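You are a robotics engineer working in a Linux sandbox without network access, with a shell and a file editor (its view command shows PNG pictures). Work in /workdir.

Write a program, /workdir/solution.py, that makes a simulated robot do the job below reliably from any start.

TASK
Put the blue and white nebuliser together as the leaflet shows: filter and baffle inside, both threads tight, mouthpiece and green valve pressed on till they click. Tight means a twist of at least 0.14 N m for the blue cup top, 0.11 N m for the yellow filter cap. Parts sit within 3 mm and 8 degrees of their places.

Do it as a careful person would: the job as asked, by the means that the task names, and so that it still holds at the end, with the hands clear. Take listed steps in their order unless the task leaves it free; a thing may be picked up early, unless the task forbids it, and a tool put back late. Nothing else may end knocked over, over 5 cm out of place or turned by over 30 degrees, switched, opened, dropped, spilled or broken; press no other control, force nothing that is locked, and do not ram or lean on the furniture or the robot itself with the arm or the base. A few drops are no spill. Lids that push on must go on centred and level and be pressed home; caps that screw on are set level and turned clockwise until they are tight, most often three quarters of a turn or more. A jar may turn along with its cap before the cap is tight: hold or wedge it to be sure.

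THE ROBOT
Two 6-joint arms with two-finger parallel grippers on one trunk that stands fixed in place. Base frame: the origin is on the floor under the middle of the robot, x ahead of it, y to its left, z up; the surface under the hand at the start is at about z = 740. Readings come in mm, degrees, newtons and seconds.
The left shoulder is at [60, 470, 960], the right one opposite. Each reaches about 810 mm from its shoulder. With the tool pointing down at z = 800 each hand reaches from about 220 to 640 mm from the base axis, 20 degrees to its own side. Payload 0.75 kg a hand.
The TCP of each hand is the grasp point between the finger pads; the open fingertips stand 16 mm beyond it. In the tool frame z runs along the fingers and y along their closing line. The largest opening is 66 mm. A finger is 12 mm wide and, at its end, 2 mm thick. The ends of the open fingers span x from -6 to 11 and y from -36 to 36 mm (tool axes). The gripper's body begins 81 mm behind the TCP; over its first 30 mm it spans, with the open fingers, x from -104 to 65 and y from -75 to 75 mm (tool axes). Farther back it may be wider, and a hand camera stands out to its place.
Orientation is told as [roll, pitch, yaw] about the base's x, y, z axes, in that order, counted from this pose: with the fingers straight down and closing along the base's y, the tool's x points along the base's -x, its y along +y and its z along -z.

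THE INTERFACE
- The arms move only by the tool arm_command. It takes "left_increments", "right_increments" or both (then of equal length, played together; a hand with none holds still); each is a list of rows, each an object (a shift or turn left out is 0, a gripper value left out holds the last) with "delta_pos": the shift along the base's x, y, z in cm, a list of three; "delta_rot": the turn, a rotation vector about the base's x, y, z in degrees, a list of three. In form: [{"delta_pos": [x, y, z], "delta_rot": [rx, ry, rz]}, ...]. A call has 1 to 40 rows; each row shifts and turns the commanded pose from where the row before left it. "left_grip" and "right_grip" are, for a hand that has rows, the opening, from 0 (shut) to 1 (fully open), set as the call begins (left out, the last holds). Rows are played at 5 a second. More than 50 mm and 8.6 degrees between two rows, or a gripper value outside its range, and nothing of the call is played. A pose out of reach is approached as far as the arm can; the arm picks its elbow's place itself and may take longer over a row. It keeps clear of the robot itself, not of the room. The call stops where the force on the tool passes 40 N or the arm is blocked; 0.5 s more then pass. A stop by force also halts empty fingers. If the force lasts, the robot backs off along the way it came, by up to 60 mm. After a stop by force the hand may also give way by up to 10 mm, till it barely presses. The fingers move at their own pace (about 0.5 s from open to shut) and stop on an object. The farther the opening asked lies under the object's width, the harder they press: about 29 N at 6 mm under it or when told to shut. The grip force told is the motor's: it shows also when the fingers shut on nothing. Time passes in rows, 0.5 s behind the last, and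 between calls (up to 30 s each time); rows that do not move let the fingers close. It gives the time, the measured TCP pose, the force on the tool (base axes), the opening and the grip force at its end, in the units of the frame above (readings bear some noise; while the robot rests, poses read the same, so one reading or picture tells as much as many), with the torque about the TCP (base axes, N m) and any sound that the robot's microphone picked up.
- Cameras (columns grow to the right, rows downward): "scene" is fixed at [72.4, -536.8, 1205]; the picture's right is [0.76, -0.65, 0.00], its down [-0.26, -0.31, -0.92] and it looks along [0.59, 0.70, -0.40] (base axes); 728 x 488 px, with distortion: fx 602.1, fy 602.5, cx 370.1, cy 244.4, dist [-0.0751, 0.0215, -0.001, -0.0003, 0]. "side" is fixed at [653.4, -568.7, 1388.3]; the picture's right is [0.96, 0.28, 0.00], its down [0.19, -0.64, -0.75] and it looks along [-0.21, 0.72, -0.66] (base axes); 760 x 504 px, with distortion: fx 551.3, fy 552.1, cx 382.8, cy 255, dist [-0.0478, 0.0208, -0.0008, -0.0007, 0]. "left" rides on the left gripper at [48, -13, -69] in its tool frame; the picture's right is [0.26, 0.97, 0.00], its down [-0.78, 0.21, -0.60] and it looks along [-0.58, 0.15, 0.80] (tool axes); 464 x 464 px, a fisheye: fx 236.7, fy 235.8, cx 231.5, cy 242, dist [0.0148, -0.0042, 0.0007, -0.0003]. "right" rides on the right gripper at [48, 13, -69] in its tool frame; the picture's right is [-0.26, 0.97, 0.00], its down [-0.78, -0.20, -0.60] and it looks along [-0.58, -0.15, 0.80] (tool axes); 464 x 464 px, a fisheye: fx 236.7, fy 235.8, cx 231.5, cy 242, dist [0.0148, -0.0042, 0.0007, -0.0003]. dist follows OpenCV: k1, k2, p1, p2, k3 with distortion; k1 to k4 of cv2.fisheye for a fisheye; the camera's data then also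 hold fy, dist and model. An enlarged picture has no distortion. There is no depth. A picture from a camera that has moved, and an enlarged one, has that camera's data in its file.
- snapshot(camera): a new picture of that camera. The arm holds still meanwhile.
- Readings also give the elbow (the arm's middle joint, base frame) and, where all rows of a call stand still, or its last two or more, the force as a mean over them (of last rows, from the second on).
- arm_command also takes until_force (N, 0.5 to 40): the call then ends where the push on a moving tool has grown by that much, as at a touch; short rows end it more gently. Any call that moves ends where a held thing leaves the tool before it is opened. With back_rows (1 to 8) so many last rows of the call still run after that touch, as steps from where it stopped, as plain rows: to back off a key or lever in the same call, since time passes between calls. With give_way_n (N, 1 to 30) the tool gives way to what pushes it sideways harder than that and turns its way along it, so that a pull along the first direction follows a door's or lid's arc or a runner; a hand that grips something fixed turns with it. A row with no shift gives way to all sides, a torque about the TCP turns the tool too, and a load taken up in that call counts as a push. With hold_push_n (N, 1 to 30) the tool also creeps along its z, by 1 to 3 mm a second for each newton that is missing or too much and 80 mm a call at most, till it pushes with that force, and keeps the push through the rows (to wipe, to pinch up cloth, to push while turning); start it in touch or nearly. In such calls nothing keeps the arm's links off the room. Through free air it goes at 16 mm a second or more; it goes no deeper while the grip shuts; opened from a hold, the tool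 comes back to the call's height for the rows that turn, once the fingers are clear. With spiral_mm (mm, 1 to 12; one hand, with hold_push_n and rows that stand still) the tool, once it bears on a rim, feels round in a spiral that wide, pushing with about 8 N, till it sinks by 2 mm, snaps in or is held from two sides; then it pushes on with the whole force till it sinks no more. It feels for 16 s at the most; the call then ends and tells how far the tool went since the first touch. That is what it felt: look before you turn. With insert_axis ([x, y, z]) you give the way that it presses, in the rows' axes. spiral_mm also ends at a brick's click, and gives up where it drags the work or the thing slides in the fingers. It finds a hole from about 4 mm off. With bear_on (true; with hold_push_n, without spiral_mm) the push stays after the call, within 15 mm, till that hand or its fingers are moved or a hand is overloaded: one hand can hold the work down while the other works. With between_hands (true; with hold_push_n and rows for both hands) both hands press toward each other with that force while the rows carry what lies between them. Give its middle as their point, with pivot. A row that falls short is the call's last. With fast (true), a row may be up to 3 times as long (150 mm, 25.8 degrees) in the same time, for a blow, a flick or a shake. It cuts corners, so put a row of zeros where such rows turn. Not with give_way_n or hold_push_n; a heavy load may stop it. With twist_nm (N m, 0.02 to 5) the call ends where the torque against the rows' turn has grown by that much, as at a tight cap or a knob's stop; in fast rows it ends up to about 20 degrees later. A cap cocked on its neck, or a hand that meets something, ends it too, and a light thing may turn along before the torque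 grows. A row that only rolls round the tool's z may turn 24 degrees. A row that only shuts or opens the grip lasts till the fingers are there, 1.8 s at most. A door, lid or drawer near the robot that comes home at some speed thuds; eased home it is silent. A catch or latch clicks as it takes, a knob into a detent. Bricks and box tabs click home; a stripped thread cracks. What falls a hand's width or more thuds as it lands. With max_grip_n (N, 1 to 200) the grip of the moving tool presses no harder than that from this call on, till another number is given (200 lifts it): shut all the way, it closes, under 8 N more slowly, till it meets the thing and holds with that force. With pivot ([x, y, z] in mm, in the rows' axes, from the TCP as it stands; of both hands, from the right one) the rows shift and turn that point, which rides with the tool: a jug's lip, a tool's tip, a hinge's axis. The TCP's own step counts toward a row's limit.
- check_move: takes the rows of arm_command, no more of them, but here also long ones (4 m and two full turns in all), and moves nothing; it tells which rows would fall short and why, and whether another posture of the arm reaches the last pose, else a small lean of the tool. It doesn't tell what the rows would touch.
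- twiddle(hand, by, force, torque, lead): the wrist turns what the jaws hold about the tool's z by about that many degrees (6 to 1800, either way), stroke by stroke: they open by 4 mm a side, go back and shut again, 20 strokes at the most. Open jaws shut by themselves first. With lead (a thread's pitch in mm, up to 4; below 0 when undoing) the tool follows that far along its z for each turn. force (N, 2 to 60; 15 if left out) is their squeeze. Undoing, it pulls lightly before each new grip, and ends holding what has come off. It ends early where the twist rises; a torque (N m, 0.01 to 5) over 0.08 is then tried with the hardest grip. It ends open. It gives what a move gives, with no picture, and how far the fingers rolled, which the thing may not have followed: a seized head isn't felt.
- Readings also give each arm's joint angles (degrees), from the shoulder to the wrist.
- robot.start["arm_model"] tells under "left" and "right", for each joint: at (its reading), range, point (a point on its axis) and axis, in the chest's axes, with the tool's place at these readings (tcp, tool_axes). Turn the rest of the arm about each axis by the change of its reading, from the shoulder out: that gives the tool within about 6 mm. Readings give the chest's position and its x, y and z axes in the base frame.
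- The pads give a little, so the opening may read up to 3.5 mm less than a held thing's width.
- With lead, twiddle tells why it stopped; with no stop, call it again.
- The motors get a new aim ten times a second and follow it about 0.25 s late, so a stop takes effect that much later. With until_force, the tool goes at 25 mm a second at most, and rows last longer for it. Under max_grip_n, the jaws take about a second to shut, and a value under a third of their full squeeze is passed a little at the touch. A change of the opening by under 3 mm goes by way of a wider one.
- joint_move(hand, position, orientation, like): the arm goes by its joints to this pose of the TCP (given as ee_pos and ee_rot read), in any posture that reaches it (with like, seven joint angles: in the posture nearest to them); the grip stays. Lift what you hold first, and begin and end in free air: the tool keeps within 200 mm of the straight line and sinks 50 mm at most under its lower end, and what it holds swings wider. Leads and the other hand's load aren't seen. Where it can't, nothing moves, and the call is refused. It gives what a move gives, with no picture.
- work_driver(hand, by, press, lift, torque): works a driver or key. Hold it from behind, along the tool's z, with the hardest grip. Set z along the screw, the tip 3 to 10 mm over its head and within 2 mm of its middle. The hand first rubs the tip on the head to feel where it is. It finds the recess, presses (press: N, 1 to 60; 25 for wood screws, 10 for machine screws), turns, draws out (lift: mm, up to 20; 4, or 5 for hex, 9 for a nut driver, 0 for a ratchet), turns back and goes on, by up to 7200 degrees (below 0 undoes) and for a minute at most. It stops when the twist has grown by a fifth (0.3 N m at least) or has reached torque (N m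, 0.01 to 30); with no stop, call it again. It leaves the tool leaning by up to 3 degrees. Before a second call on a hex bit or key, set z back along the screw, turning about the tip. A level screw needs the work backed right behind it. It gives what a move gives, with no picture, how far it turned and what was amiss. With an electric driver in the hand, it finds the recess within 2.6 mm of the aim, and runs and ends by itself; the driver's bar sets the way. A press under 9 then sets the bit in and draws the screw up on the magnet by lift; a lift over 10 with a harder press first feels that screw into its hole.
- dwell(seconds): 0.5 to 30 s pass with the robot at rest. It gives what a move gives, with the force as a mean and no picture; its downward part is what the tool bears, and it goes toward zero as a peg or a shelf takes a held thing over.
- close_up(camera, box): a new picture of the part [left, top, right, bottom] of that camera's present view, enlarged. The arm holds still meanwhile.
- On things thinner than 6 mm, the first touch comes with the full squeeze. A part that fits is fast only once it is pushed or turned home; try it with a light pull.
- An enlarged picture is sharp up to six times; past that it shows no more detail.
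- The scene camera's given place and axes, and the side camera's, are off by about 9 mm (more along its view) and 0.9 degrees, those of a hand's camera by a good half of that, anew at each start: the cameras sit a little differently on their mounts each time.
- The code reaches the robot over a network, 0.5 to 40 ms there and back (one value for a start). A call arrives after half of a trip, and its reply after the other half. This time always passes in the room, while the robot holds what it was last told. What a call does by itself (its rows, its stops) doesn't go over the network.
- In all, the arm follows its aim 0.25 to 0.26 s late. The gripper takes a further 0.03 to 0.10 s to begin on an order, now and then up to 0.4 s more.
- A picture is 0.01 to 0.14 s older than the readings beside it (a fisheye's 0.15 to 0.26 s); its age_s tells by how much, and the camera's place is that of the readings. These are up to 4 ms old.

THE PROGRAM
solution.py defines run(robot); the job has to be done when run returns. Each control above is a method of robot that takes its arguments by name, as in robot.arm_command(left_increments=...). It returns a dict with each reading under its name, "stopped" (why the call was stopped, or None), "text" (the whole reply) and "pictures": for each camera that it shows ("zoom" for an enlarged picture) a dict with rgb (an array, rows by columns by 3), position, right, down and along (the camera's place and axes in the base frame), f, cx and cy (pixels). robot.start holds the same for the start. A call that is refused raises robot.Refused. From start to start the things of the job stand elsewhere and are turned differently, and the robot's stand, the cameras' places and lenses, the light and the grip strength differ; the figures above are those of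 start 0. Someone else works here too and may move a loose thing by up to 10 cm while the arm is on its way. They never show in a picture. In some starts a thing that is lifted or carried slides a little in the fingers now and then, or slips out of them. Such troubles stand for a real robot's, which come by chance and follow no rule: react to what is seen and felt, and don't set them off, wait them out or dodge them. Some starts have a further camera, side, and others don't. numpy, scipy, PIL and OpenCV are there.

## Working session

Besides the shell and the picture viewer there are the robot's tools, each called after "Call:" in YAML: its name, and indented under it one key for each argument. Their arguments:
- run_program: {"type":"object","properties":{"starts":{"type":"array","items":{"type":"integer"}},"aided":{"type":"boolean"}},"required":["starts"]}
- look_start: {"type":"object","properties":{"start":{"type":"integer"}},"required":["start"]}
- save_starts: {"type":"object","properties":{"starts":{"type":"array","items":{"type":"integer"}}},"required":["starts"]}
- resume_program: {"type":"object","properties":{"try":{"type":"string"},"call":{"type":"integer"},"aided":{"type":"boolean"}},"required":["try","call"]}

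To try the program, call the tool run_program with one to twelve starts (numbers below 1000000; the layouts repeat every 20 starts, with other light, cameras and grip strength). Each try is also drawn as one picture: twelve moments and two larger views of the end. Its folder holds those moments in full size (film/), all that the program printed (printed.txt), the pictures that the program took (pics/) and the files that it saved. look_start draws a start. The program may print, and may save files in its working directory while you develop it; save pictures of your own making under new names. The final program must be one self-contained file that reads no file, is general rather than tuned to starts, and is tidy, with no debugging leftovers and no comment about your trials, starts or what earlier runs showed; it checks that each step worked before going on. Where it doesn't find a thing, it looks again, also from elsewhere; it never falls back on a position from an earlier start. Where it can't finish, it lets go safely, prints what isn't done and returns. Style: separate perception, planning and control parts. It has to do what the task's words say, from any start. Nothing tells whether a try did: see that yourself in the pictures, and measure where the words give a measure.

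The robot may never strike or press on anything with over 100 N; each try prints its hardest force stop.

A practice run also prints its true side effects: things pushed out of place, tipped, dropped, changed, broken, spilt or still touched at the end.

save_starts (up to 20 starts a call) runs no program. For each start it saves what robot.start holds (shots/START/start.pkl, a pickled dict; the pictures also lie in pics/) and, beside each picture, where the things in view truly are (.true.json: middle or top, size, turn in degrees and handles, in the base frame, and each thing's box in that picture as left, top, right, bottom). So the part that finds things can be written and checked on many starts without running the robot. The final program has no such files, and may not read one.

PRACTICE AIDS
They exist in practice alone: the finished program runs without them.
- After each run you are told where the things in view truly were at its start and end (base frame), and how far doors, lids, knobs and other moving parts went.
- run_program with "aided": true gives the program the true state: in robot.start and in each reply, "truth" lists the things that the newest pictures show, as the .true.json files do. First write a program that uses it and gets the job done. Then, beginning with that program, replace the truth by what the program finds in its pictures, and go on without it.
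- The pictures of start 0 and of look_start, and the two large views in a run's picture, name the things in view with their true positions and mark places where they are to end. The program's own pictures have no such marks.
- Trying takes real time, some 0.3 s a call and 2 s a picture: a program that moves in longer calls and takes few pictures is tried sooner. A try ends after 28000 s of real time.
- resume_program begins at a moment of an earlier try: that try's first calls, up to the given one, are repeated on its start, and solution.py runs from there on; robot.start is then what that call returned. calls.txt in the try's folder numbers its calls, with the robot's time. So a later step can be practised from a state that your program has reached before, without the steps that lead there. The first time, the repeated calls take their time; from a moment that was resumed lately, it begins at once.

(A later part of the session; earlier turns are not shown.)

```bash
cd /workdir; cut -c1-260 runs/030_start1/log.txt | head -90
```

```text
  #1 0.8 l joint_move [310.0, 170.2, 1063.8] [0.7, 0.6, -0.1] F [-1.0, 1.4, -3.0] T [-0.07, 0.0, 0.03] w 66.0 0.1 {'hand': 'left', 'position': [310.22951617973416, 169.72527113522486, 1074.3209885782344], 'orientation': [-0.5497805276516345, -0.363350095970481
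  #2 3.3 l 10 [270.9, 288.1, 967.2] [-0.6, -0.7, -0.2] F [2.1, -1.1, 0.1] T [0.05, 0.1, 0.03] w 30.0 0.0 {'left_grip': 0.45} 
  #3 4.0 l 1 [270.7, 288.2, 967.3] [-0.7, -0.8, -0.2] F [2.3, -1.9, 1.0] T [0.08, 0.05, -0.02] w 30.0 0.1  
  #5 5.0 l 1 [270.4, 288.5, 967.3] [-0.8, -0.9, -0.3] F [1.2, -2.2, -0.2] T [0.09, 0.04, -0.03] w 66.0 0.1 {'left_grip': 1.0} 
  #6 5.7 l 1 [270.4, 288.5, 967.3] [-0.8, -0.9, -0.3] F [1.6, -1.5, 0.4] T [0.09, 0.07, 0.02] w 66.0 0.1  
  #8 6.5 r joint_move [323.0, -142.4, 1042.3] [-0.5, 0.5, 0.2] F [-1.0, -0.9, -0.8] T [0.15, -0.06, 0.01] w 66.0 0.1 {'hand': 'right', 'position': [323.7595671821999, -141.70412616495645, 1052.280791765431], 'orientation': [0.6656681587778249, -0.5440608254654
  #9 9.1 r 10 [271.7, -289.3, 966.4] [0.8, -0.8, 0.1] F [1.8, 2.6, 0.1] T [-0.1, 0.08, 0.03] w 30.0 0.1 {'right_grip': 0.45} 
  #10 9.8 r 1 [271.7, -289.4, 966.3] [0.8, -0.8, 0.1] F [1.4, 2.0, -0.8] T [-0.07, 0.02, 0.04] w 30.0 0.1  
  #12 10.7 r 1 [271.7, -289.9, 966.3] [0.6, -0.9, 0.1] F [1.1, -0.3, -0.3] T [-0.02, 0.05, -0.04] w 66.0 0.1 {'right_grip': 1.0} 
  #13 11.4 r 1 [271.7, -289.9, 966.3] [0.6, -0.9, 0.1] F [2.2, -0.5, 0.2] T [0.02, 0.03, 0.0] w 66.0 0.0  
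  #15 15.1 r 15 [388.7, -69.5, 908.9] [-0.8, 0.7, -0.4] F [-3.3, -4.1, -0.5] T [0.05, -0.08, -0.02] w 66.0 0.1  
  #16 15.8 r 1 [388.9, -69.2, 909.0] [-0.8, 0.7, -0.4] F [-2.3, -4.0, -1.6] T [0.05, -0.12, 0.03] w 66.0 0.0  
LOOK #17 right ('compressor',) 1.9s err [-0.1 -0.1 -0.1  3.2 -1.7  0.1  0.  -0.1 -0.  -0.  -0.   0.  -0.   0.   0. ]
     +compressor sh 0.68 sc 0.89 [518.6 -15.9 740. ] yaw -65.0  TRUE [518. -23. 740.] yaw -66.0 tilt 0
  #18 20.8 r 13 [545.7, -67.9, 888.0] [-3.2, -19.8, 42.4] F [-2.6, -2.0, 0.5] T [-0.07, 0.08, 0.02] w 50.1 0.0 {'right_grip': 0.76} 
  #19 21.5 r 1 [545.8, -67.9, 888.0] [-3.2, -19.8, 42.4] F [-2.8, -2.8, 0.5] T [-0.08, 0.08, 0.0] w 50.1 0.0  
LOOK #20 right ('compressor',) 0.2s err [-0.1 -0.1 -0.2  3.5 -2.  -0.2  0.  -0.1  0.1  0.  -0.   0.1 -0.  -0.   0.1]
     +compressor sh 1.00 sc 0.90 [518.7 -12.8 740. ] yaw -64.6  TRUE [518. -23. 740.] yaw -66.0 tilt 0
  #21 23.4 r 6 [546.8, -69.3, 847.1] [-3.8, -19.8, 42.5] F [0.4, 0.1, 1.1] T [-0.05, 0.11, -0.04] w 50.1 0.0 {'right_grip': 0.76} 
  #22 24.1 r 1 [546.7, -69.4, 846.8] [-3.8, -19.7, 42.5] F [0.9, 0.4, 0.8] T [-0.03, 0.09, -0.01] w 50.1 0.1  
LOOK #23 right ('compressor',) 0.1s err [-0.2 -0.1 -0.2  3.5 -2.1 -0.2  0.  -0.1 -0.1 -0.1  0.  -0.   0.  -0.1  0. ]
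     +compressor sh 0.85 sc 0.86 [519.3 -12.7 740. ] yaw -64.7  TRUE [518. -23. 740.] yaw -66.0 tilt 0
  #24 26.0 r 6 [544.8, -67.9, 820.0] [-3.6, -19.5, 41.9] F [0.9, 0.5, 1.3] T [-0.03, 0.1, -0.03] w 50.1 0.1  
  #25 27.4 r 1 [544.1, -67.7, 819.4] [-3.6, -19.5, 41.9] F [-0.2, 0.5, 5.4] T [-0.07, 0.11, 0.0] w 23.1 26.6 {'right_grip': 0.0} 
  #26 30.6 r 13 [450.8, -82.2, 820.0] [-3.9, -20.2, 39.0] F [9.4, 2.6, -2.7] T [-0.16, -0.06, -0.17] w 23.7 27.1  
  #27 33.3 r 11 [369.5, -100.2, 820.7] [-4.4, -20.0, 41.0] F [5.6, -1.2, -4.1] T [-0.05, 0.07, 0.01] w 22.2 25.3  
  #28 34.0 r 1 [369.3, -100.2, 821.1] [-4.5, -19.6, 41.1] F [-1.5, -2.9, -6.9] T [0.02, 0.01, 0.14] w 21.9 24.1  
  #29 35.0 r 1 [371.4, -98.8, 823.4] [-4.7, -20.1, 40.5] F [-1.0, -0.5, -1.5] T [0.08, -0.03, 0.01] w 44.7 0.1 {'right_grip': 0.68} 
  #30 36.7 r 6 [373.8, -97.5, 865.4] [-4.8, -20.2, 39.9] F [-0.3, -0.1, -2.8] T [0.04, -0.07, 0.04] w 44.7 0.0  
  #31 39.5 r 11 [309.0, -73.6, 887.6] [-4.1, -1.6, 1.0] F [-1.5, -2.2, -0.2] T [0.07, -0.07, 0.01] w 65.7 0.1 {'right_grip': 1.0} 
  #32 40.2 r 1 [308.8, -73.6, 887.6] [-4.1, -1.6, 1.0] F [-1.3, -3.1, 0.3] T [0.06, -0.08, 0.04] w 65.7 0.0  
LOOK #33 right ('compressor',) 1.8s err [-0.2 -0.1 -0.2  3.5 -2.1 -0.1  0.  -0.1 -0.1  0.   0.  -0.   0.  -0.   0. ]
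     +compressor sh 0.79 sc 0.88 [383.4 -33.3 740. ] yaw -104.3  TRUE [381. -41. 740.] yaw -105.0 tilt 0
  #34 44.9 r 12 [382.6, -92.9, 891.2] [-3.2, 2.6, 51.2] F [-3.4, -3.1, 0.2] T [0.08, -0.05, -0.05] w 49.8 0.0 {'right_grip': 0.76} 
  #35 45.6 r 1 [382.7, -92.9, 891.3] [-3.2, 2.6, 51.2] F [-2.1, -3.3, -0.6] T [0.09, -0.04, 0.0] w 49.8 0.1  
LOOK #36 right ('compressor',) 0.1s err [-0.1 -0.1 -0.1  3.5 -2.2 -0.1  0.  -0.1  0.2 -0.2  0.2 -0.1 -0.   0.  -0. ]
     +compressor sh 0.80 sc 0.91 [382.9 -33.9 740. ] yaw -104.4  TRUE [381. -41. 740.] yaw -105.0 tilt 0
  #37 47.4 r 6 [385.8, -94.9, 851.5] [-3.4, 2.0, 51.9] F [0.1, 0.9, 1.5] T [-0.06, 0.09, -0.02] w 49.8 0.0 {'right_grip': 0.76} 
  #38 48.1 r 1 [385.8, -95.0, 851.3] [-3.4, 2.0, 51.9] F [0.9, 0.8, 0.7] T [-0.06, 0.06, -0.01] w 49.8 0.1  
LOOK #39 right ('compressor',) 0.1s err [-0.1 -0.1 -0.1  3.5 -2.1 -0.1  0.  -0.1 -0.  -0.2  0.1 -0.  -0.   0.  -0. ]
     +compressor sh 0.76 sc 0.89 [382.5 -34.  740. ] yaw -104.4  TRUE [381. -41. 740.] yaw -105.0 tilt 0
  #40 50.0 r 6 [384.6, -95.6, 822.1] [-3.3, 2.2, 52.0] F [0.7, 0.4, 0.4] T [-0.07, 0.04, 0.05] w 49.8 0.0  
  #41 50.9 r 1 [383.3, -94.1, 822.0] [-3.2, 2.2, 52.1] F [-0.5, -0.6, 7.9] T [-0.03, 0.15, -0.01] w 23.7 26.5 {'right_grip': 0.0} 
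  #42 52.8 r 7 [354.5, -100.7, 821.7] [-3.8, 1.5, 51.0] F [6.7, 2.6, -2.8] T [0.03, -0.01, 0.03] w 23.1 27.6  
  #43 54.8 r 7 [331.2, -100.1, 821.9] [-3.9, 1.4, 48.4] F [8.5, 1.2, -3.6] T [-0.05, 0.04, -0.28] w 23.4 27.0  
  #44 55.5 r 1 [330.7, -99.7, 822.1] [-3.9, 1.5, 48.3] F [-0.5, -0.2, -4.1] T [0.14, 0.08, -0.02] w 23.4 26.7  
  #45 56.4 r 1 [331.1, -99.9, 822.2] [-4.0, 1.4, 48.3] F [0.1, 0.0, -0.5] T [0.08, -0.06, -0.01] w 45.3 0.2 {'right_grip': 0.68} 
  #46 58.1 r 6 [333.1, -100.5, 861.9] [-4.2, 1.4, 48.4] F [-0.5, -0.4, -1.7] T [0.05, -0.06, 0.01] w 45.3 0.1  
  #47 60.6 r 10 [310.3, -73.2, 891.1] [-3.7, -1.5, 0.8] F [-0.2, 1.1, -2.0] T [0.14, 0.0, -0.01] w 66.0 0.1 {'right_grip': 1.0} 
  #48 61.4 r 1 [310.1, -72.9, 891.5] [-3.7, -1.6, 0.9] F [-0.3, -0.2, -1.7] T [0.11, -0.03, 0.0] w 66.0 0.0  
LOOK #49 right ('compressor',) 0.2s err [-0.  -0.1 -0.1  3.6 -2.1 -0.1  0.  -0.1 -0.   0.  -0.   0.   0.   0.  -0. ]
     +compressor sh 0.83 sc 0.84 [344.3 -40.8 740. ] yaw -121.4  TRUE [345. -49. 740.] yaw -122.0 tilt 0
  #50 64.7 r 13 [332.6, -96.3, 892.3] [-3.2, 2.0, 56.5] F [1.8, 2.6, -1.0] T [-0.05, 0.02, -0.03] w 50.1 0.1 {'right_grip': 0.76} 
  #51 65.4 r 1 [332.6, -96.4, 892.4] [-3.2, 2.0, 56.5] F [0.9, 3.0, -1.4] T [0.0, 0.02, -0.01] w 50.1 0.0  
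LOOK #52 right ('compressor',) 0.1s err [ 0.1 -0.1 -0.1  3.6 -2.1 -0.2 -0.  -0.1  0.4 -0.   0.5 -0.4 -0.1 -0.1 -0. ]
     +compressor sh 0.91 sc 0.88 [343.9 -40.6 740. ] yaw -121.3  TRUE [345. -49. 740.] yaw -122.0 tilt 0
  #53 67.2 r 6 [333.0, -98.8, 850.0] [-3.6, 2.3, 56.7] F [0.0, 0.1, 0.7] T [-0.04, 0.08, -0.04] w 50.1 0.0 {'right_grip': 0.76} 
  #54 67.9 r 1 [333.3, -99.1, 849.8] [-3.6, 2.3, 56.6] F [-0.5, 0.2, 1.0] T [-0.04, 0.06, 0.0] w 50.1 0.0  
LOOK #55 right ('compressor',) 0.1s err [ 0.1 -0.1 -0.1  3.6 -2.2 -0.2 -0.  -0.   0.1 -0.1  0.2  0.1 -0.1 -0.1 -0.1]
     +compressor sh 0.86 sc 0.87 [343.9 -40.5 740. ] yaw -121.4  TRUE [345. -49. 740.] yaw -122.0 tilt 0
  #56 69.5 r 5 [333.3, -98.6, 821.3] [-3.3, 3.0, 56.8] F [0.9, 1.3, 1.8] T [-0.09, 0.03, 0.03] w 50.1 0.0  
  #57 70.4 r 1 [332.1, -98.1, 820.4] [-3.2, 2.9, 56.9] F [-1.1, -1.1, 6.2] T [0.12, 0.1, -0.04] w 23.7 27.0 {'right_grip': 0.0} 
  #58 72.0 r 5 [319.6, -102.2, 820.1] [-3.6, 1.9, 55.1] F [8.1, 4.6, -3.1] T [-0.1, -0.07, -0.11] w 23.7 27.2  
  #59 73.7 r 6 [313.6, -93.8, 820.3] [-4.2, 2.9, 53.4] F [1.9, -12.3, 6.4] T [0.04, -0.04, -0.13] w 23.7 26.6  
  #60 74.4 r 1 [313.5, -93.4, 820.2] [-4.3, 2.9, 53.4] F [-0.9, 0.0, 6.1] T [-0.14, 0.12, -0.09] w 23.7 26.9  
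  #61 75.3 r 1 [314.3, -92.2, 820.0] [-4.2, 2.4, 53.8] F [1.2, 2.4, 0.5] T [-0.09, 0.1, -0.01] w 44.7 0.0 {'right_grip': 0.68} 
  #62 77.0 r 6 [314.6, -93.1, 860.1] [-4.5, 2.4, 53.4] F [0.3, 0.2, -2.1] T [0.1, -0.07, 0.03] w 44.7 0.1  
  #63 80.2 r 13 [312.2, -74.5, 885.7] [-4.0, -1.6, 1.0] F [-1.6, -3.6, -0.1] T [0.07, -0.07, 0.03] w 65.7 0.1 {'right_grip': 1.0} 
  #64 80.9 r 1 [312.2, -74.4, 885.7] [-4.0, -1.6, 0.9] F [-2.1, -3.5, 0.2] T [0.03, -0.05, 0.05] w 65.7 0.0  
LOOK #65 right ('compressor',) 0.1s err [ 0.1 -0.1 -0.1  3.7 -2.1 -0.2  0.  -0.   0.2 -0.  -0.  -0.1  0.1  0.1 -0. ]
     +compressor sh 0.80 sc 0.91 [327.9 -37.2 740. ] yaw -125.7  TRUE [330. -46. 740.] yaw -127.0 tilt 0
  #66 84.2 r 13 [314.6, -91.8, 891.3] [-3.3, 1.8, 58.6] F [2.7, 3.9, 0.5] T [-0.07, -0.01, -0.03] w 49.8 0.0 {'right_grip': 0.76} 
  #67 84.9 r 1 [314.5, -91.9, 891.4] [-3.3, 1.7, 58.6] F [3.1, 3.6, -0.5] T [-0.1, 0.02, 0.02] w 49.8 0.1  
LOOK #68 right ('compressor',) 0.1s err [ 0.1 -0.1 -0.1  3.7 -2.1 -0.2 -0.  -0.   0.3 -0.1  0.4 -0.1 -0.1 -0.  -0. ]
     +compressor sh 0.91 sc 0.87 [328.5 -37.8 740. ] yaw -125.8  TRUE [330. -46. 740.] yaw -127.0 tilt 0
  #69 86.7 r 6 [315.2, -94.2, 849.8] [-3.5, 2.4, 58.8] F [0.2, 0.3, 1.5] T [-0.08, 0.0, -0.01] w 49.8 0.1 {'right_grip': 0.76} 
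  #70 87.4 r 1 [315.1, -94.3, 849.6] [-3.5, 2.4, 58.8] F [0.1, 0.6, 1.6] T [-0.07, 0.08, -0.01] w 49.8 0.0  
LOOK #71 right ('compressor',) 0.1s err [ 0.1 -0.1 -0.2  3.7 -2.1 -0.2 -0.   0.  -0.  -0.1  0.1  0.1 -0.  -0.1 -0. ]
     +compressor sh 0.86 sc 0.88 [328.7 -37.7 740. ] yaw -125.9  TRUE [330. -46. 740.] yaw -127.0 tilt 0
  #72 89.3 r 6 [314.0, -94.3, 820.2] [-3.2, 2.7, 58.8] F [-0.9, 0.7, 2.0] T [-0.06, 0.0, 0.03] w 49.8 0.1  
  #73 90.2 r 1 [313.2, -94.0, 820.0] [-3.1, 2.8, 58.8] F [-0.7, -2.4, 5.0] T [-0.03, -0.15, -0.01] w 23.7 26.9 {'right_grip': 0.0} 
  #74 91.7 r 5 [305.6, -97.7, 819.8] [-3.2, 2.7, 57.6] F [7.1, 5.4, -6.1] T [-0.05, -0.13, -0.05] w 23.7 26.8  
  #75 93.5 r 6 [300.1, -87.4, 820.0] [-4.0, 3.6, 56.2] F [-0.4, -11.1, 3.6] T [0.08, 0.02, -0.05] w 23.7 26.9  
  #76 94.2 r 1 [300.0, -87.2, 820.0] [-4.1, 3.6, 56.2] F [3.0, 3.8, -3.8] T [0.22, 0.1, -0.02] w 23.7 27.4  
  #77 95.1 r 1 [300.2, -87.9, 820.1] [-4.3, 3.7, 56.1] F [1.1, 3.3, -1.3] T [0.08, -0.05, -0.03] w 44.7 0.1 {'right_grip': 0.68} 
  #78 96.8 r 6 [299.8, -88.4, 862.3] [-4.3, 4.0, 56.1] F [0.2, 0.5, -1.9] T [0.09, -0.04, 0.02] w 44.7 0.0  
  #79 99.8 r 12 [311.8, -74.0, 889.7] [-3.8, -1.8, 1.0] F [-0.2, -0.5, -1.1] T [0.11, -0.04, 0.01] w 65.7 0.1 {'right_grip': 1.0} 
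  #80 100.5 r 1 [312.2, -73.5, 890.9] [-3.7, -1.8, 0.9] F [0.2, -0.1, -1.6] T [0.07, -0.08, 0.02] w 65.7 0.2  
LOOK #81 right ('compressor',) 0.1s err [ 0.1 -0.1 -0.2  3.7 -2.1 -0.2 -0.  -0.   0.  -0.  -0.  -0.   0.1  0.1  0. ]
     +compressor sh 0.78 sc 0.93 [317.3 -32.4 740. ] yaw -129.8  TRUE [319. -41. 740.] yaw -131.0 tilt 0
```

```bash
cd /workdir; cat src/a_geometry.py src/d_world.py; cut -c1-260 runs/026_start7/log.txt | head -45
```

```text
"""Puts the nebuliser together, step by step as its leaflet shows.

The hand cameras do all the seeing. Outlines of the known shapes are fitted to their pictures, which tells
both where the things are and how far the hands really lie from their readings.
Lengths are in mm, angles in degrees, forces in N; poses are 4 x 4 matrices.
"""
from typing import NamedTuple

import cv2
import numpy as np
from scipy.spatial import ConvexHull
from scipy.spatial.transform import Rotation

UP = np.array([0.0, 0.0, 1.0])
TOOL_DOWN = np.diag([-1.0, 1.0, -1.0])
TABLE = 740.0
TRAY_FLOOR = 4.0


class Trouble(Exception):
    """A step did not work out."""


# ======================================================================================================
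# Geometry
# ======================================================================================================

def unit(v):
    return v / (np.linalg.norm(v, axis=-1, keepdims=True) + 1e-12)


def turn(vector):
    """The rotation matrix of a rotation vector."""
    return cv2.Rodrigues(np.radians(np.array(vector, float)))[0]


def turn_vector(matrix):
    return Rotation.from_matrix(matrix).as_rotvec(degrees=True)


def frame(rotation=np.eye(3), origin=(0, 0, 0)):
    pose = np.eye(4)
    pose[:3, :3], pose[:3, 3] = rotation, origin
    return pose


def frame_of_axes(axes, origin):
    u, _, v = np.linalg.svd(np.array(axes, float).T)
    return frame(u @ v, origin)


def shift(x=0.0, y=0.0, z=0.0):
    return frame(origin=(x, y, z))


def upright(origin, yaw=0.0):
    return frame(turn(yaw * UP), origin)


def yaw_of(pose):
    """How far the y axis of a pose is turned about the vertical."""
    return np.degrees(np.arctan2(-pose[0, 1], pose[1, 1]))


def wrapped(angle):
    return (angle + 180) % 360 - 180


def inverse(pose):
    return frame(pose[:3, :3].T, -pose[:3, :3].T @ pose[:3, 3])


def carry(pose, points):
    return np.asarray(points, float) @ pose[:3, :3].T + pose[:3, 3]


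def nudge(change):
    """The pose of a shift and a rotation vector."""
    return frame(turn(change[3:6]), change[:3])


def gap(start, end):
    """Shift and rotation vector from one pose to another, in the axes that both are given in."""
    return np.r_[end[:3, 3] - start[:3, 3], turn_vector(end[:3, :3] @ start[:3, :3].T)]


def between(start, end, share):
    step = share * gap(start, end)
    return frame(turn(step[3:]) @ start[:3, :3], start[:3, 3] + step[:3])


# ======================================================================================================
# Perception: where the hands and the things are
# ======================================================================================================

# Standard deviations. An arm: six joint offsets, a shift of its base, and what is left at one posture.
ARM_DOUBT = (1.0, 0.7, 0.7, 2.5, 2.5, 2.5, 3, 3, 3, 0, 0, 0, 0, 0, 0)
ARM_DRIFT = (0.02, 0.02, 0.02, 0.05, 0.05, 0.05, 0.15, 0.15, 0.15, 0.5, 0.5, 0.5, 0.15, 0.15, 0.15)
THING_DRIFT = (0.3, 0.3, 0, 0, 0, 0.15)
SUNK = {'filter': 15, 'cup': 24, 'baffle': 38}   # what lies lower than this is hidden once the part is mounted
GOOD_SCORE = {'compressor': 0.6, 'cup': 0.3, 'mouthpiece': 0.4, 'filter': 0.45}


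class World:
    """One Gaussian estimate of the errors of both arms and the poses of all things.

    A thing stands on its own (parent None), is mounted on another thing, or is held by an arm.
    """

    def __init__(self, sides):
        self.slots, size = {}, 0
        for name in (*sides, *SHAPES):
            self.slots[name] = slice(size, size + (len(ARM_DOUBT) if name in sides else 6))
            size = self.slots[name].stop
        self.mean, self.covariance = np.zeros(size), np.zeros((size, size))
        self.parent, self.base = {}, {}
        for side in sides:
            self.loosen(side, ARM_DOUBT)

    def loosen(self, name, doubt):
        self.covariance[self.slots[name], self.slots[name]] += np.diag(np.square(doubt))

    def clear(self, slots):
        self.mean[slots] = self.covariance[slots] = self.covariance[:, slots] = 0

    def put(self, name, pose, doubt, parent=None):
        self.parent[name] = parent
        self.base[name] = inverse(self.pose(parent)) @ pose
        self.clear(self.slots[name])
        self.loosen(name, doubt)

    def stand(self, name, pose):
        """Notes that a thing stands upright somewhere about pose, on the table or in a tray."""
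        floor, doubt = (TABLE, 0) if name == 'compressor' else (TABLE + TRAY_FLOOR, 1.5)
        self.put(name, upright((*pose[:2, 3], floor), yaw_of(pose)), (40, 40, doubt, 0, 0, 15))

    def forget(self, name):
        self.parent.pop(name, None)
        self.clear(self.slots[name])

    def hand(self, arm, joints, estimate=None):
        """The true pose of the tool at these joint readings."""
        error = (self.mean if estimate is None else estimate)[self.slots[arm.side]]
        return shift(*error[6:9]) @ arm.chain.pose(joints + error[:6]) @ nudge(error[9:])

    def joints(self, arm, pose, near):
        """The joint readings at which the tool truly has this pose."""
        error = self.mean[self.slots[arm.side]]
        return arm.chain.solve(shift(*-error[6:9]) @ pose @ inverse(nudge(error[9:])), near + error[:6]) - error[:6]

    def pose(self, thing, estimate=None):
        if thing is None:
            return np.eye(4)
        if isinstance(thing, Arm):
            return self.hand(thing, thing.joints, estimate)
        change = (self.mean if estimate is None else estimate)[self.slots[thing]]
        return self.pose(self.parent[thing], estimate) @ self.base[thing] @ nudge(change)

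    def root(self, name):
        while isinstance(self.parent[name], str):
            name = self.parent[name]
        return name

    def family(self, name):
        return [other for other in self.parent if self.root(other) == name]


class Sight:
    """What one picture from a hand camera tells about the world."""

    def __init__(self, world, arm, view):
        self.world, self.arm, self.view = world, arm, view
        self.free = view.free.copy()
        for shape, pose in finger_poses(arm.opening):
            self.free &= ~view.cover(shape, inverse(arm.mount) @ pose, 3)
        self.outlines = {}
        slots = world.slots[arm.side]
        world.clear(slice(slots.stop - 6, slots.stop))
        world.loosen(arm.side, ARM_DRIFT)
        for name, parent in world.parent.items():
            if parent is None:
                world.loosen(name, THING_DRIFT)

    def camera(self, estimate=None):
        return self.world.pose(self.arm, estimate) @ self.arm.mount

    def unhidden(self, name):
        """The pixels in which a thing can show: those that no finger and no thing in front of it covers."""
        world, mask, camera = self.world, self.free.copy(), self.camera()

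        def rank(thing):
            root = world.root(thing)
            level = world.pose(thing)[2, 3] if root != thing else 0
            return world.parent[root] is self.arm, -np.linalg.norm(gap(camera, world.pose(root))[:2]), level

        for other in world.parent:
            if other != name and rank(other) > rank(name):
                mask &= ~self.view.cover(SHAPES[other], inverse(camera) @ world.pose(other))
        return mask

    def trial(self, names, farthest=30):
        """Fits these things without taking the result over."""
        world = self.world
        outlines = {name: Outline(self.view, SHAPES[name], self.unhidden(name), farthest,
                                  SUNK.get(name, -1) if isinstance(world.parent[name], str) else -np.inf)
                    for name in names}

        def place(estimate):
            to_camera = inverse(self.camera(estimate))
            return [to_camera @ world.pose(name, estimate) for name in names]

        return outlines, *align(list(outlines.values()), place, world.mean, world.covariance)

    @staticmethod
    def good(name, outline):
        return outline.shown > 0.15 and outline.score > GOOD_SCORE.get(name, 0.55)

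    def fit(self, names, farthest=30):
        """Takes over the fit of those things that show where they are expected; returns their names."""
        names = [name for name in names if name in self.world.parent]
        while names:
            outlines, mean, covariance = self.trial(names, farthest)
            self.outlines.update(outlines)
            kept = [name for name in names if self.good(name, outlines[name])]
            if kept == names:
                self.world.mean, self.world.covariance = mean, covariance
                break
            names = kept
        return names

    def seek(self, name, centre, radius):
        """Looks for a loose thing anywhere within radius of centre; tells whether it is there."""
        world, camera = self.world, self.camera()
        before = world.mean.copy(), world.covariance.copy(), dict(world.parent), dict(world.base)
        anchor = SOCKET_AT if name == 'compressor' else np.zeros(3)
        shape, floor = ROUND[name], TABLE if name == 'compressor' else TABLE + TRAY_FLOOR
        if name == 'compressor' and world.parent.get('cap') == name:
            shape, anchor = ROUND['cap'], (inverse(world.pose(name)) @ world.pose('cap'))[:3, 3]
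        best, best_merit = None, 0
        for place in scan(self.view, self.free, camera, shape, np.r_[centre[:2], floor + anchor[2]], radius):
            pose = upright(place)
            if SHAPES[name] is not ROUND[name]:
                pose = sweep(self.view, self.free, camera, SHAPES[name], place, anchor)
            world.stand(name, pose)
            outline = self.trial([name], 8)[0][name]
            merit = outline.score * np.sqrt(outline.shown)
            if self.good(name, outline) and outline.shown > 0.4 and merit > best_merit:
                best, best_merit = pose, merit
        world.mean, world.covariance, world.parent, world.base = before
        if best is None:
            return False
        world.stand(name, best)
        return bool(self.fit([name], 8))


  #1 0.8 l joint_move [361.7, 208.3, 1036.4] [0.5, 0.6, -0.1] F [-0.4, 1.7, -1.3] T [-0.05, -0.08, 0.0] w 66.0 0.0 {'hand': 'left', 'position': [362.7114229354711, 207.8095558505656, 1046.662729199835], 'orientation': [-0.380771131626308, -0.5349536911032073, 
  #2 3.2 l 9 [273.2, 288.8, 966.3] [-0.5, -0.6, -0.2] F [2.3, -1.8, 0.7] T [0.09, 0.02, 0.01] w 30.1 0.1 {'left_grip': 0.45} 
  #3 3.9 l 1 [273.2, 288.8, 966.3] [-0.5, -0.6, -0.2] F [2.8, -2.4, 0.0] T [0.08, 0.06, 0.04] w 30.1 0.1  
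  #5 4.9 l 1 [273.1, 289.1, 966.5] [-0.6, -1.0, -0.2] F [2.1, -2.8, 0.1] T [0.04, 0.09, 0.01] w 66.0 0.1 {'left_grip': 1.0} 
  #6 5.7 l 1 [273.1, 289.2, 966.5] [-0.6, -1.0, -0.2] F [2.9, -2.1, -0.2] T [0.05, 0.08, 0.02] w 66.0 0.1  
  #8 6.6 r joint_move [328.7, -127.4, 1055.6] [-0.8, 0.4, 0.3] F [-0.9, -1.8, -1.1] T [0.01, -0.04, 0.0] w 66.0 0.0 {'hand': 'right', 'position': [329.0779745365972, -127.17269128159096, 1066.9736602017697], 'orientation': [0.4757984892216804, -0.5314137304612
  #9 9.3 r 11 [271.0, -287.8, 967.5] [0.8, -0.6, 0.2] F [1.9, 1.8, 0.7] T [-0.04, 0.08, 0.0] w 30.1 0.0 {'right_grip': 0.45} 
  #10 10.1 r 1 [270.9, -288.0, 967.3] [0.8, -0.6, 0.2] F [3.1, 1.8, 1.2] T [-0.06, 0.11, 0.02] w 30.1 0.1  
  #12 11.1 r 1 [271.0, -288.1, 967.6] [1.0, -0.9, 0.2] F [2.3, 2.2, 0.3] T [-0.08, 0.06, 0.0] w 66.0 0.0 {'right_grip': 1.0} 
  #13 11.8 r 1 [270.9, -288.2, 967.5] [1.0, -0.9, 0.2] F [2.4, 1.0, 1.2] T [-0.04, 0.08, -0.05] w 66.0 0.1  
  #15 15.4 r 14 [388.7, -73.2, 906.7] [-1.1, 0.5, -0.2] F [-4.0, -3.9, 0.1] T [0.13, -0.04, -0.02] w 66.0 0.1  
  #16 16.1 r 1 [388.9, -72.9, 906.8] [-1.1, 0.5, -0.2] F [-3.6, -3.6, -0.3] T [0.05, -0.09, 0.01] w 66.0 0.0  
LOOK #17 right ('compressor',) 1.8s err [ 0.1 -0.1 -0.1 -0.3 -2.  -0.  -0.1 -0.  -0.1  0.  -0.   0.  -0.  -0.  -0. ]
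     +compressor sh 0.67 sc 0.89 [539.3 -14.6 740. ] yaw -97.6  TRUE [531. -11. 740.] yaw -97.0 tilt 0
  #18 21.0 r 12 [535.6, -68.0, 888.2] [0.4, -15.9, 39.9] F [-5.5, -4.3, 0.0] T [0.01, -0.08, -0.01] w 49.9 0.0 {'right_grip': 0.76} 
  #19 21.8 r 1 [535.7, -68.0, 888.0] [0.4, -15.8, 39.9] F [-5.6, -4.1, -0.4] T [0.03, -0.08, 0.01] w 49.9 0.0  
LOOK #20 right ('compressor',) 0.1s err [-0.   0.2 -0.4 -0.1 -2.2 -0.4 -0.1 -0.1  0.2  0.2  0.   0.2 -0.1  0.  -0. ]
     +compressor sh 0.81 sc 0.89 [540.3 -11.6 740. ] yaw -97.7  TRUE [531. -11. 740.] yaw -97.0 tilt 0
  #21 23.9 r 7 [533.8, -69.8, 851.2] [0.1, -17.2, 39.4] F [1.6, 1.4, 1.5] T [-0.04, 0.08, -0.01] w 49.9 0.0 {'right_grip': 0.76} 
  #22 24.6 r 1 [533.7, -69.8, 850.9] [0.1, -17.1, 39.5] F [1.3, 0.2, 0.1] T [-0.04, 0.09, -0.02] w 49.9 0.1  
LOOK #23 right ('compressor',) 0.1s err [ 0.   0.2 -0.4 -0.1 -2.4 -0.3 -0.1 -0.1 -0.1 -0.   0.1  0.2 -0.1 -0.1 -0. ]
     +compressor sh 0.70 sc 0.85 [541.3 -10.9 740. ] yaw -98.0  TRUE [531. -11. 740.] yaw -97.0 tilt 0
  #24 26.7 r 7 [534.7, -69.1, 820.4] [0.0, -17.7, 40.1] F [0.6, -0.2, 0.6] T [-0.11, 0.03, -0.01] w 49.9 0.0  
  #25 28.5 r 1 [533.8, -68.7, 818.4] [0.0, -17.6, 40.2] F [-2.2, -2.2, 3.7] T [-0.05, -0.3, -0.14] w 23.2 33.1 {'right_grip': 0.0} 
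  #26 32.3 r 16 [398.8, -83.8, 818.4] [-0.6, -17.8, 36.9] F [9.4, 3.7, -5.4] T [-0.14, 0.06, -0.36] w 23.2 33.2  
  #27 35.5 r 13 [296.9, -94.3, 818.5] [-1.1, -18.0, 36.7] F [7.2, 4.3, -6.8] T [-0.15, -0.02, -0.37] w 23.2 32.9  
  #28 36.2 r 1 [296.8, -94.1, 818.6] [-1.1, -18.0, 36.7] F [1.3, 4.1, -7.9] T [0.05, -0.16, 0.02] w 23.2 32.8  
  #29 38.0 r 1 [296.8, -94.1, 818.6] [-1.1, -18.0, 36.6] F [0.4, 0.1, -1.0] T [-0.01, 0.02, 0.05] w 45.3 0.0 {'right_grip': 0.68} 
  #30 39.8 r 6 [297.2, -94.4, 862.0] [-0.9, -18.1, 36.5] F [0.2, -0.5, -1.3] T [0.07, -0.07, 0.04] w 45.3 0.0  
  #31 42.8 r 12 [300.2, -70.1, 887.1] [-2.7, 1.8, -0.6] F [-2.5, -3.2, 0.1] T [0.07, -0.07, 0.02] w 66.0 0.0 {'right_grip': 1.0} 
  #32 43.5 r 1 [300.3, -69.9, 887.2] [-2.7, 1.8, -0.6] F [-1.4, -3.6, 0.1] T [0.07, -0.05, 0.02] w 66.0 0.2  
LOOK #33 right ('compressor',) 0.1s err [-0.2  0.3 -0.5 -0.2 -2.4 -0.2 -0.1 -0.1  0.2 -0.  -0.  -0.1  0.1 -0.   0. ]
     +compressor sh 0.83 sc 0.92 [305.3 -32.5 740. ] yaw -101.6  TRUE [294. -33. 740.] yaw -101.0 tilt 0
CHECKPOINT fetched 33
  #34 46.6 r 12 [459.3, -194.7, 888.7] [-1.4, 2.4, 0.0] F [-2.3, -1.7, 0.2] T [-0.07, 0.09, 0.02] w 66.0 0.1  
  #35 47.4 r 1 [459.4, -194.7, 888.8] [-1.4, 2.4, 0.0] F [-1.6, -1.5, 0.2] T [-0.11, 0.07, 0.01] w 66.0 0.0  
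LOOK #36 right ('filter', 'cap') 1.3s err [-0.2  0.3 -0.5 -0.2 -2.4 -0.1 -0.  -0.1  0.2 -0.  -0.  -0.  -0.  -0.  -0. ]
     +filter     sh 1.00 sc 0.84 [ 515.7 -207.1  744. ] yaw 0.0  TRUE [ 505. -205.  744.] yaw -90.0 tilt 0
     +cap        sh 1.00 sc 0.83 [ 596.4 -208.4  743.6] yaw -0.0  TRUE [ 585. -205.  744.] yaw -90.0 tilt 0
  #37 51.1 r 9 [507.2, -209.4, 828.5] [0.2, 2.5, 30.1] F [-4.3, -2.4, 0.7] T [-0.02, 0.06, -0.02] w 38.1 0.1 {'right_grip': 0.58} 
  #38 51.9 r 1 [507.4, -209.4, 828.5] [0.2, 2.5, 30.1] F [-3.8, -1.5, -0.6] T [-0.06, 0.05, 0.0] w 38.1 0.1  
LOOK #39 right ('filter',) 0.1s err [-0.2  0.3 -0.5 -0.2 -2.3 -0.1 -0.  -0.1  0.2 -0.   0.   0.  -0.   0.   0. ]
     +filter     sh 1.00 sc 0.81 [ 515.8 -207.5  743.8] yaw 0.0  TRUE [ 505. -205.  744.] yaw -90.0 tilt 0
     +cap        sh 0.56 sc 0.84 [ 596.1 -208.7  743.8] yaw 0.0  TRUE [ 585. -205.  744.] yaw -90.0 tilt 0
  #40 53.6 r 5 [508.8, -208.5, 793.8] [0.3, 2.0, 29.8] F [1.1, 0.1, 0.2] T [-0.06, 0.05, 0.03] w 38.1 0.1 {'right_grip': 0.58} 
```

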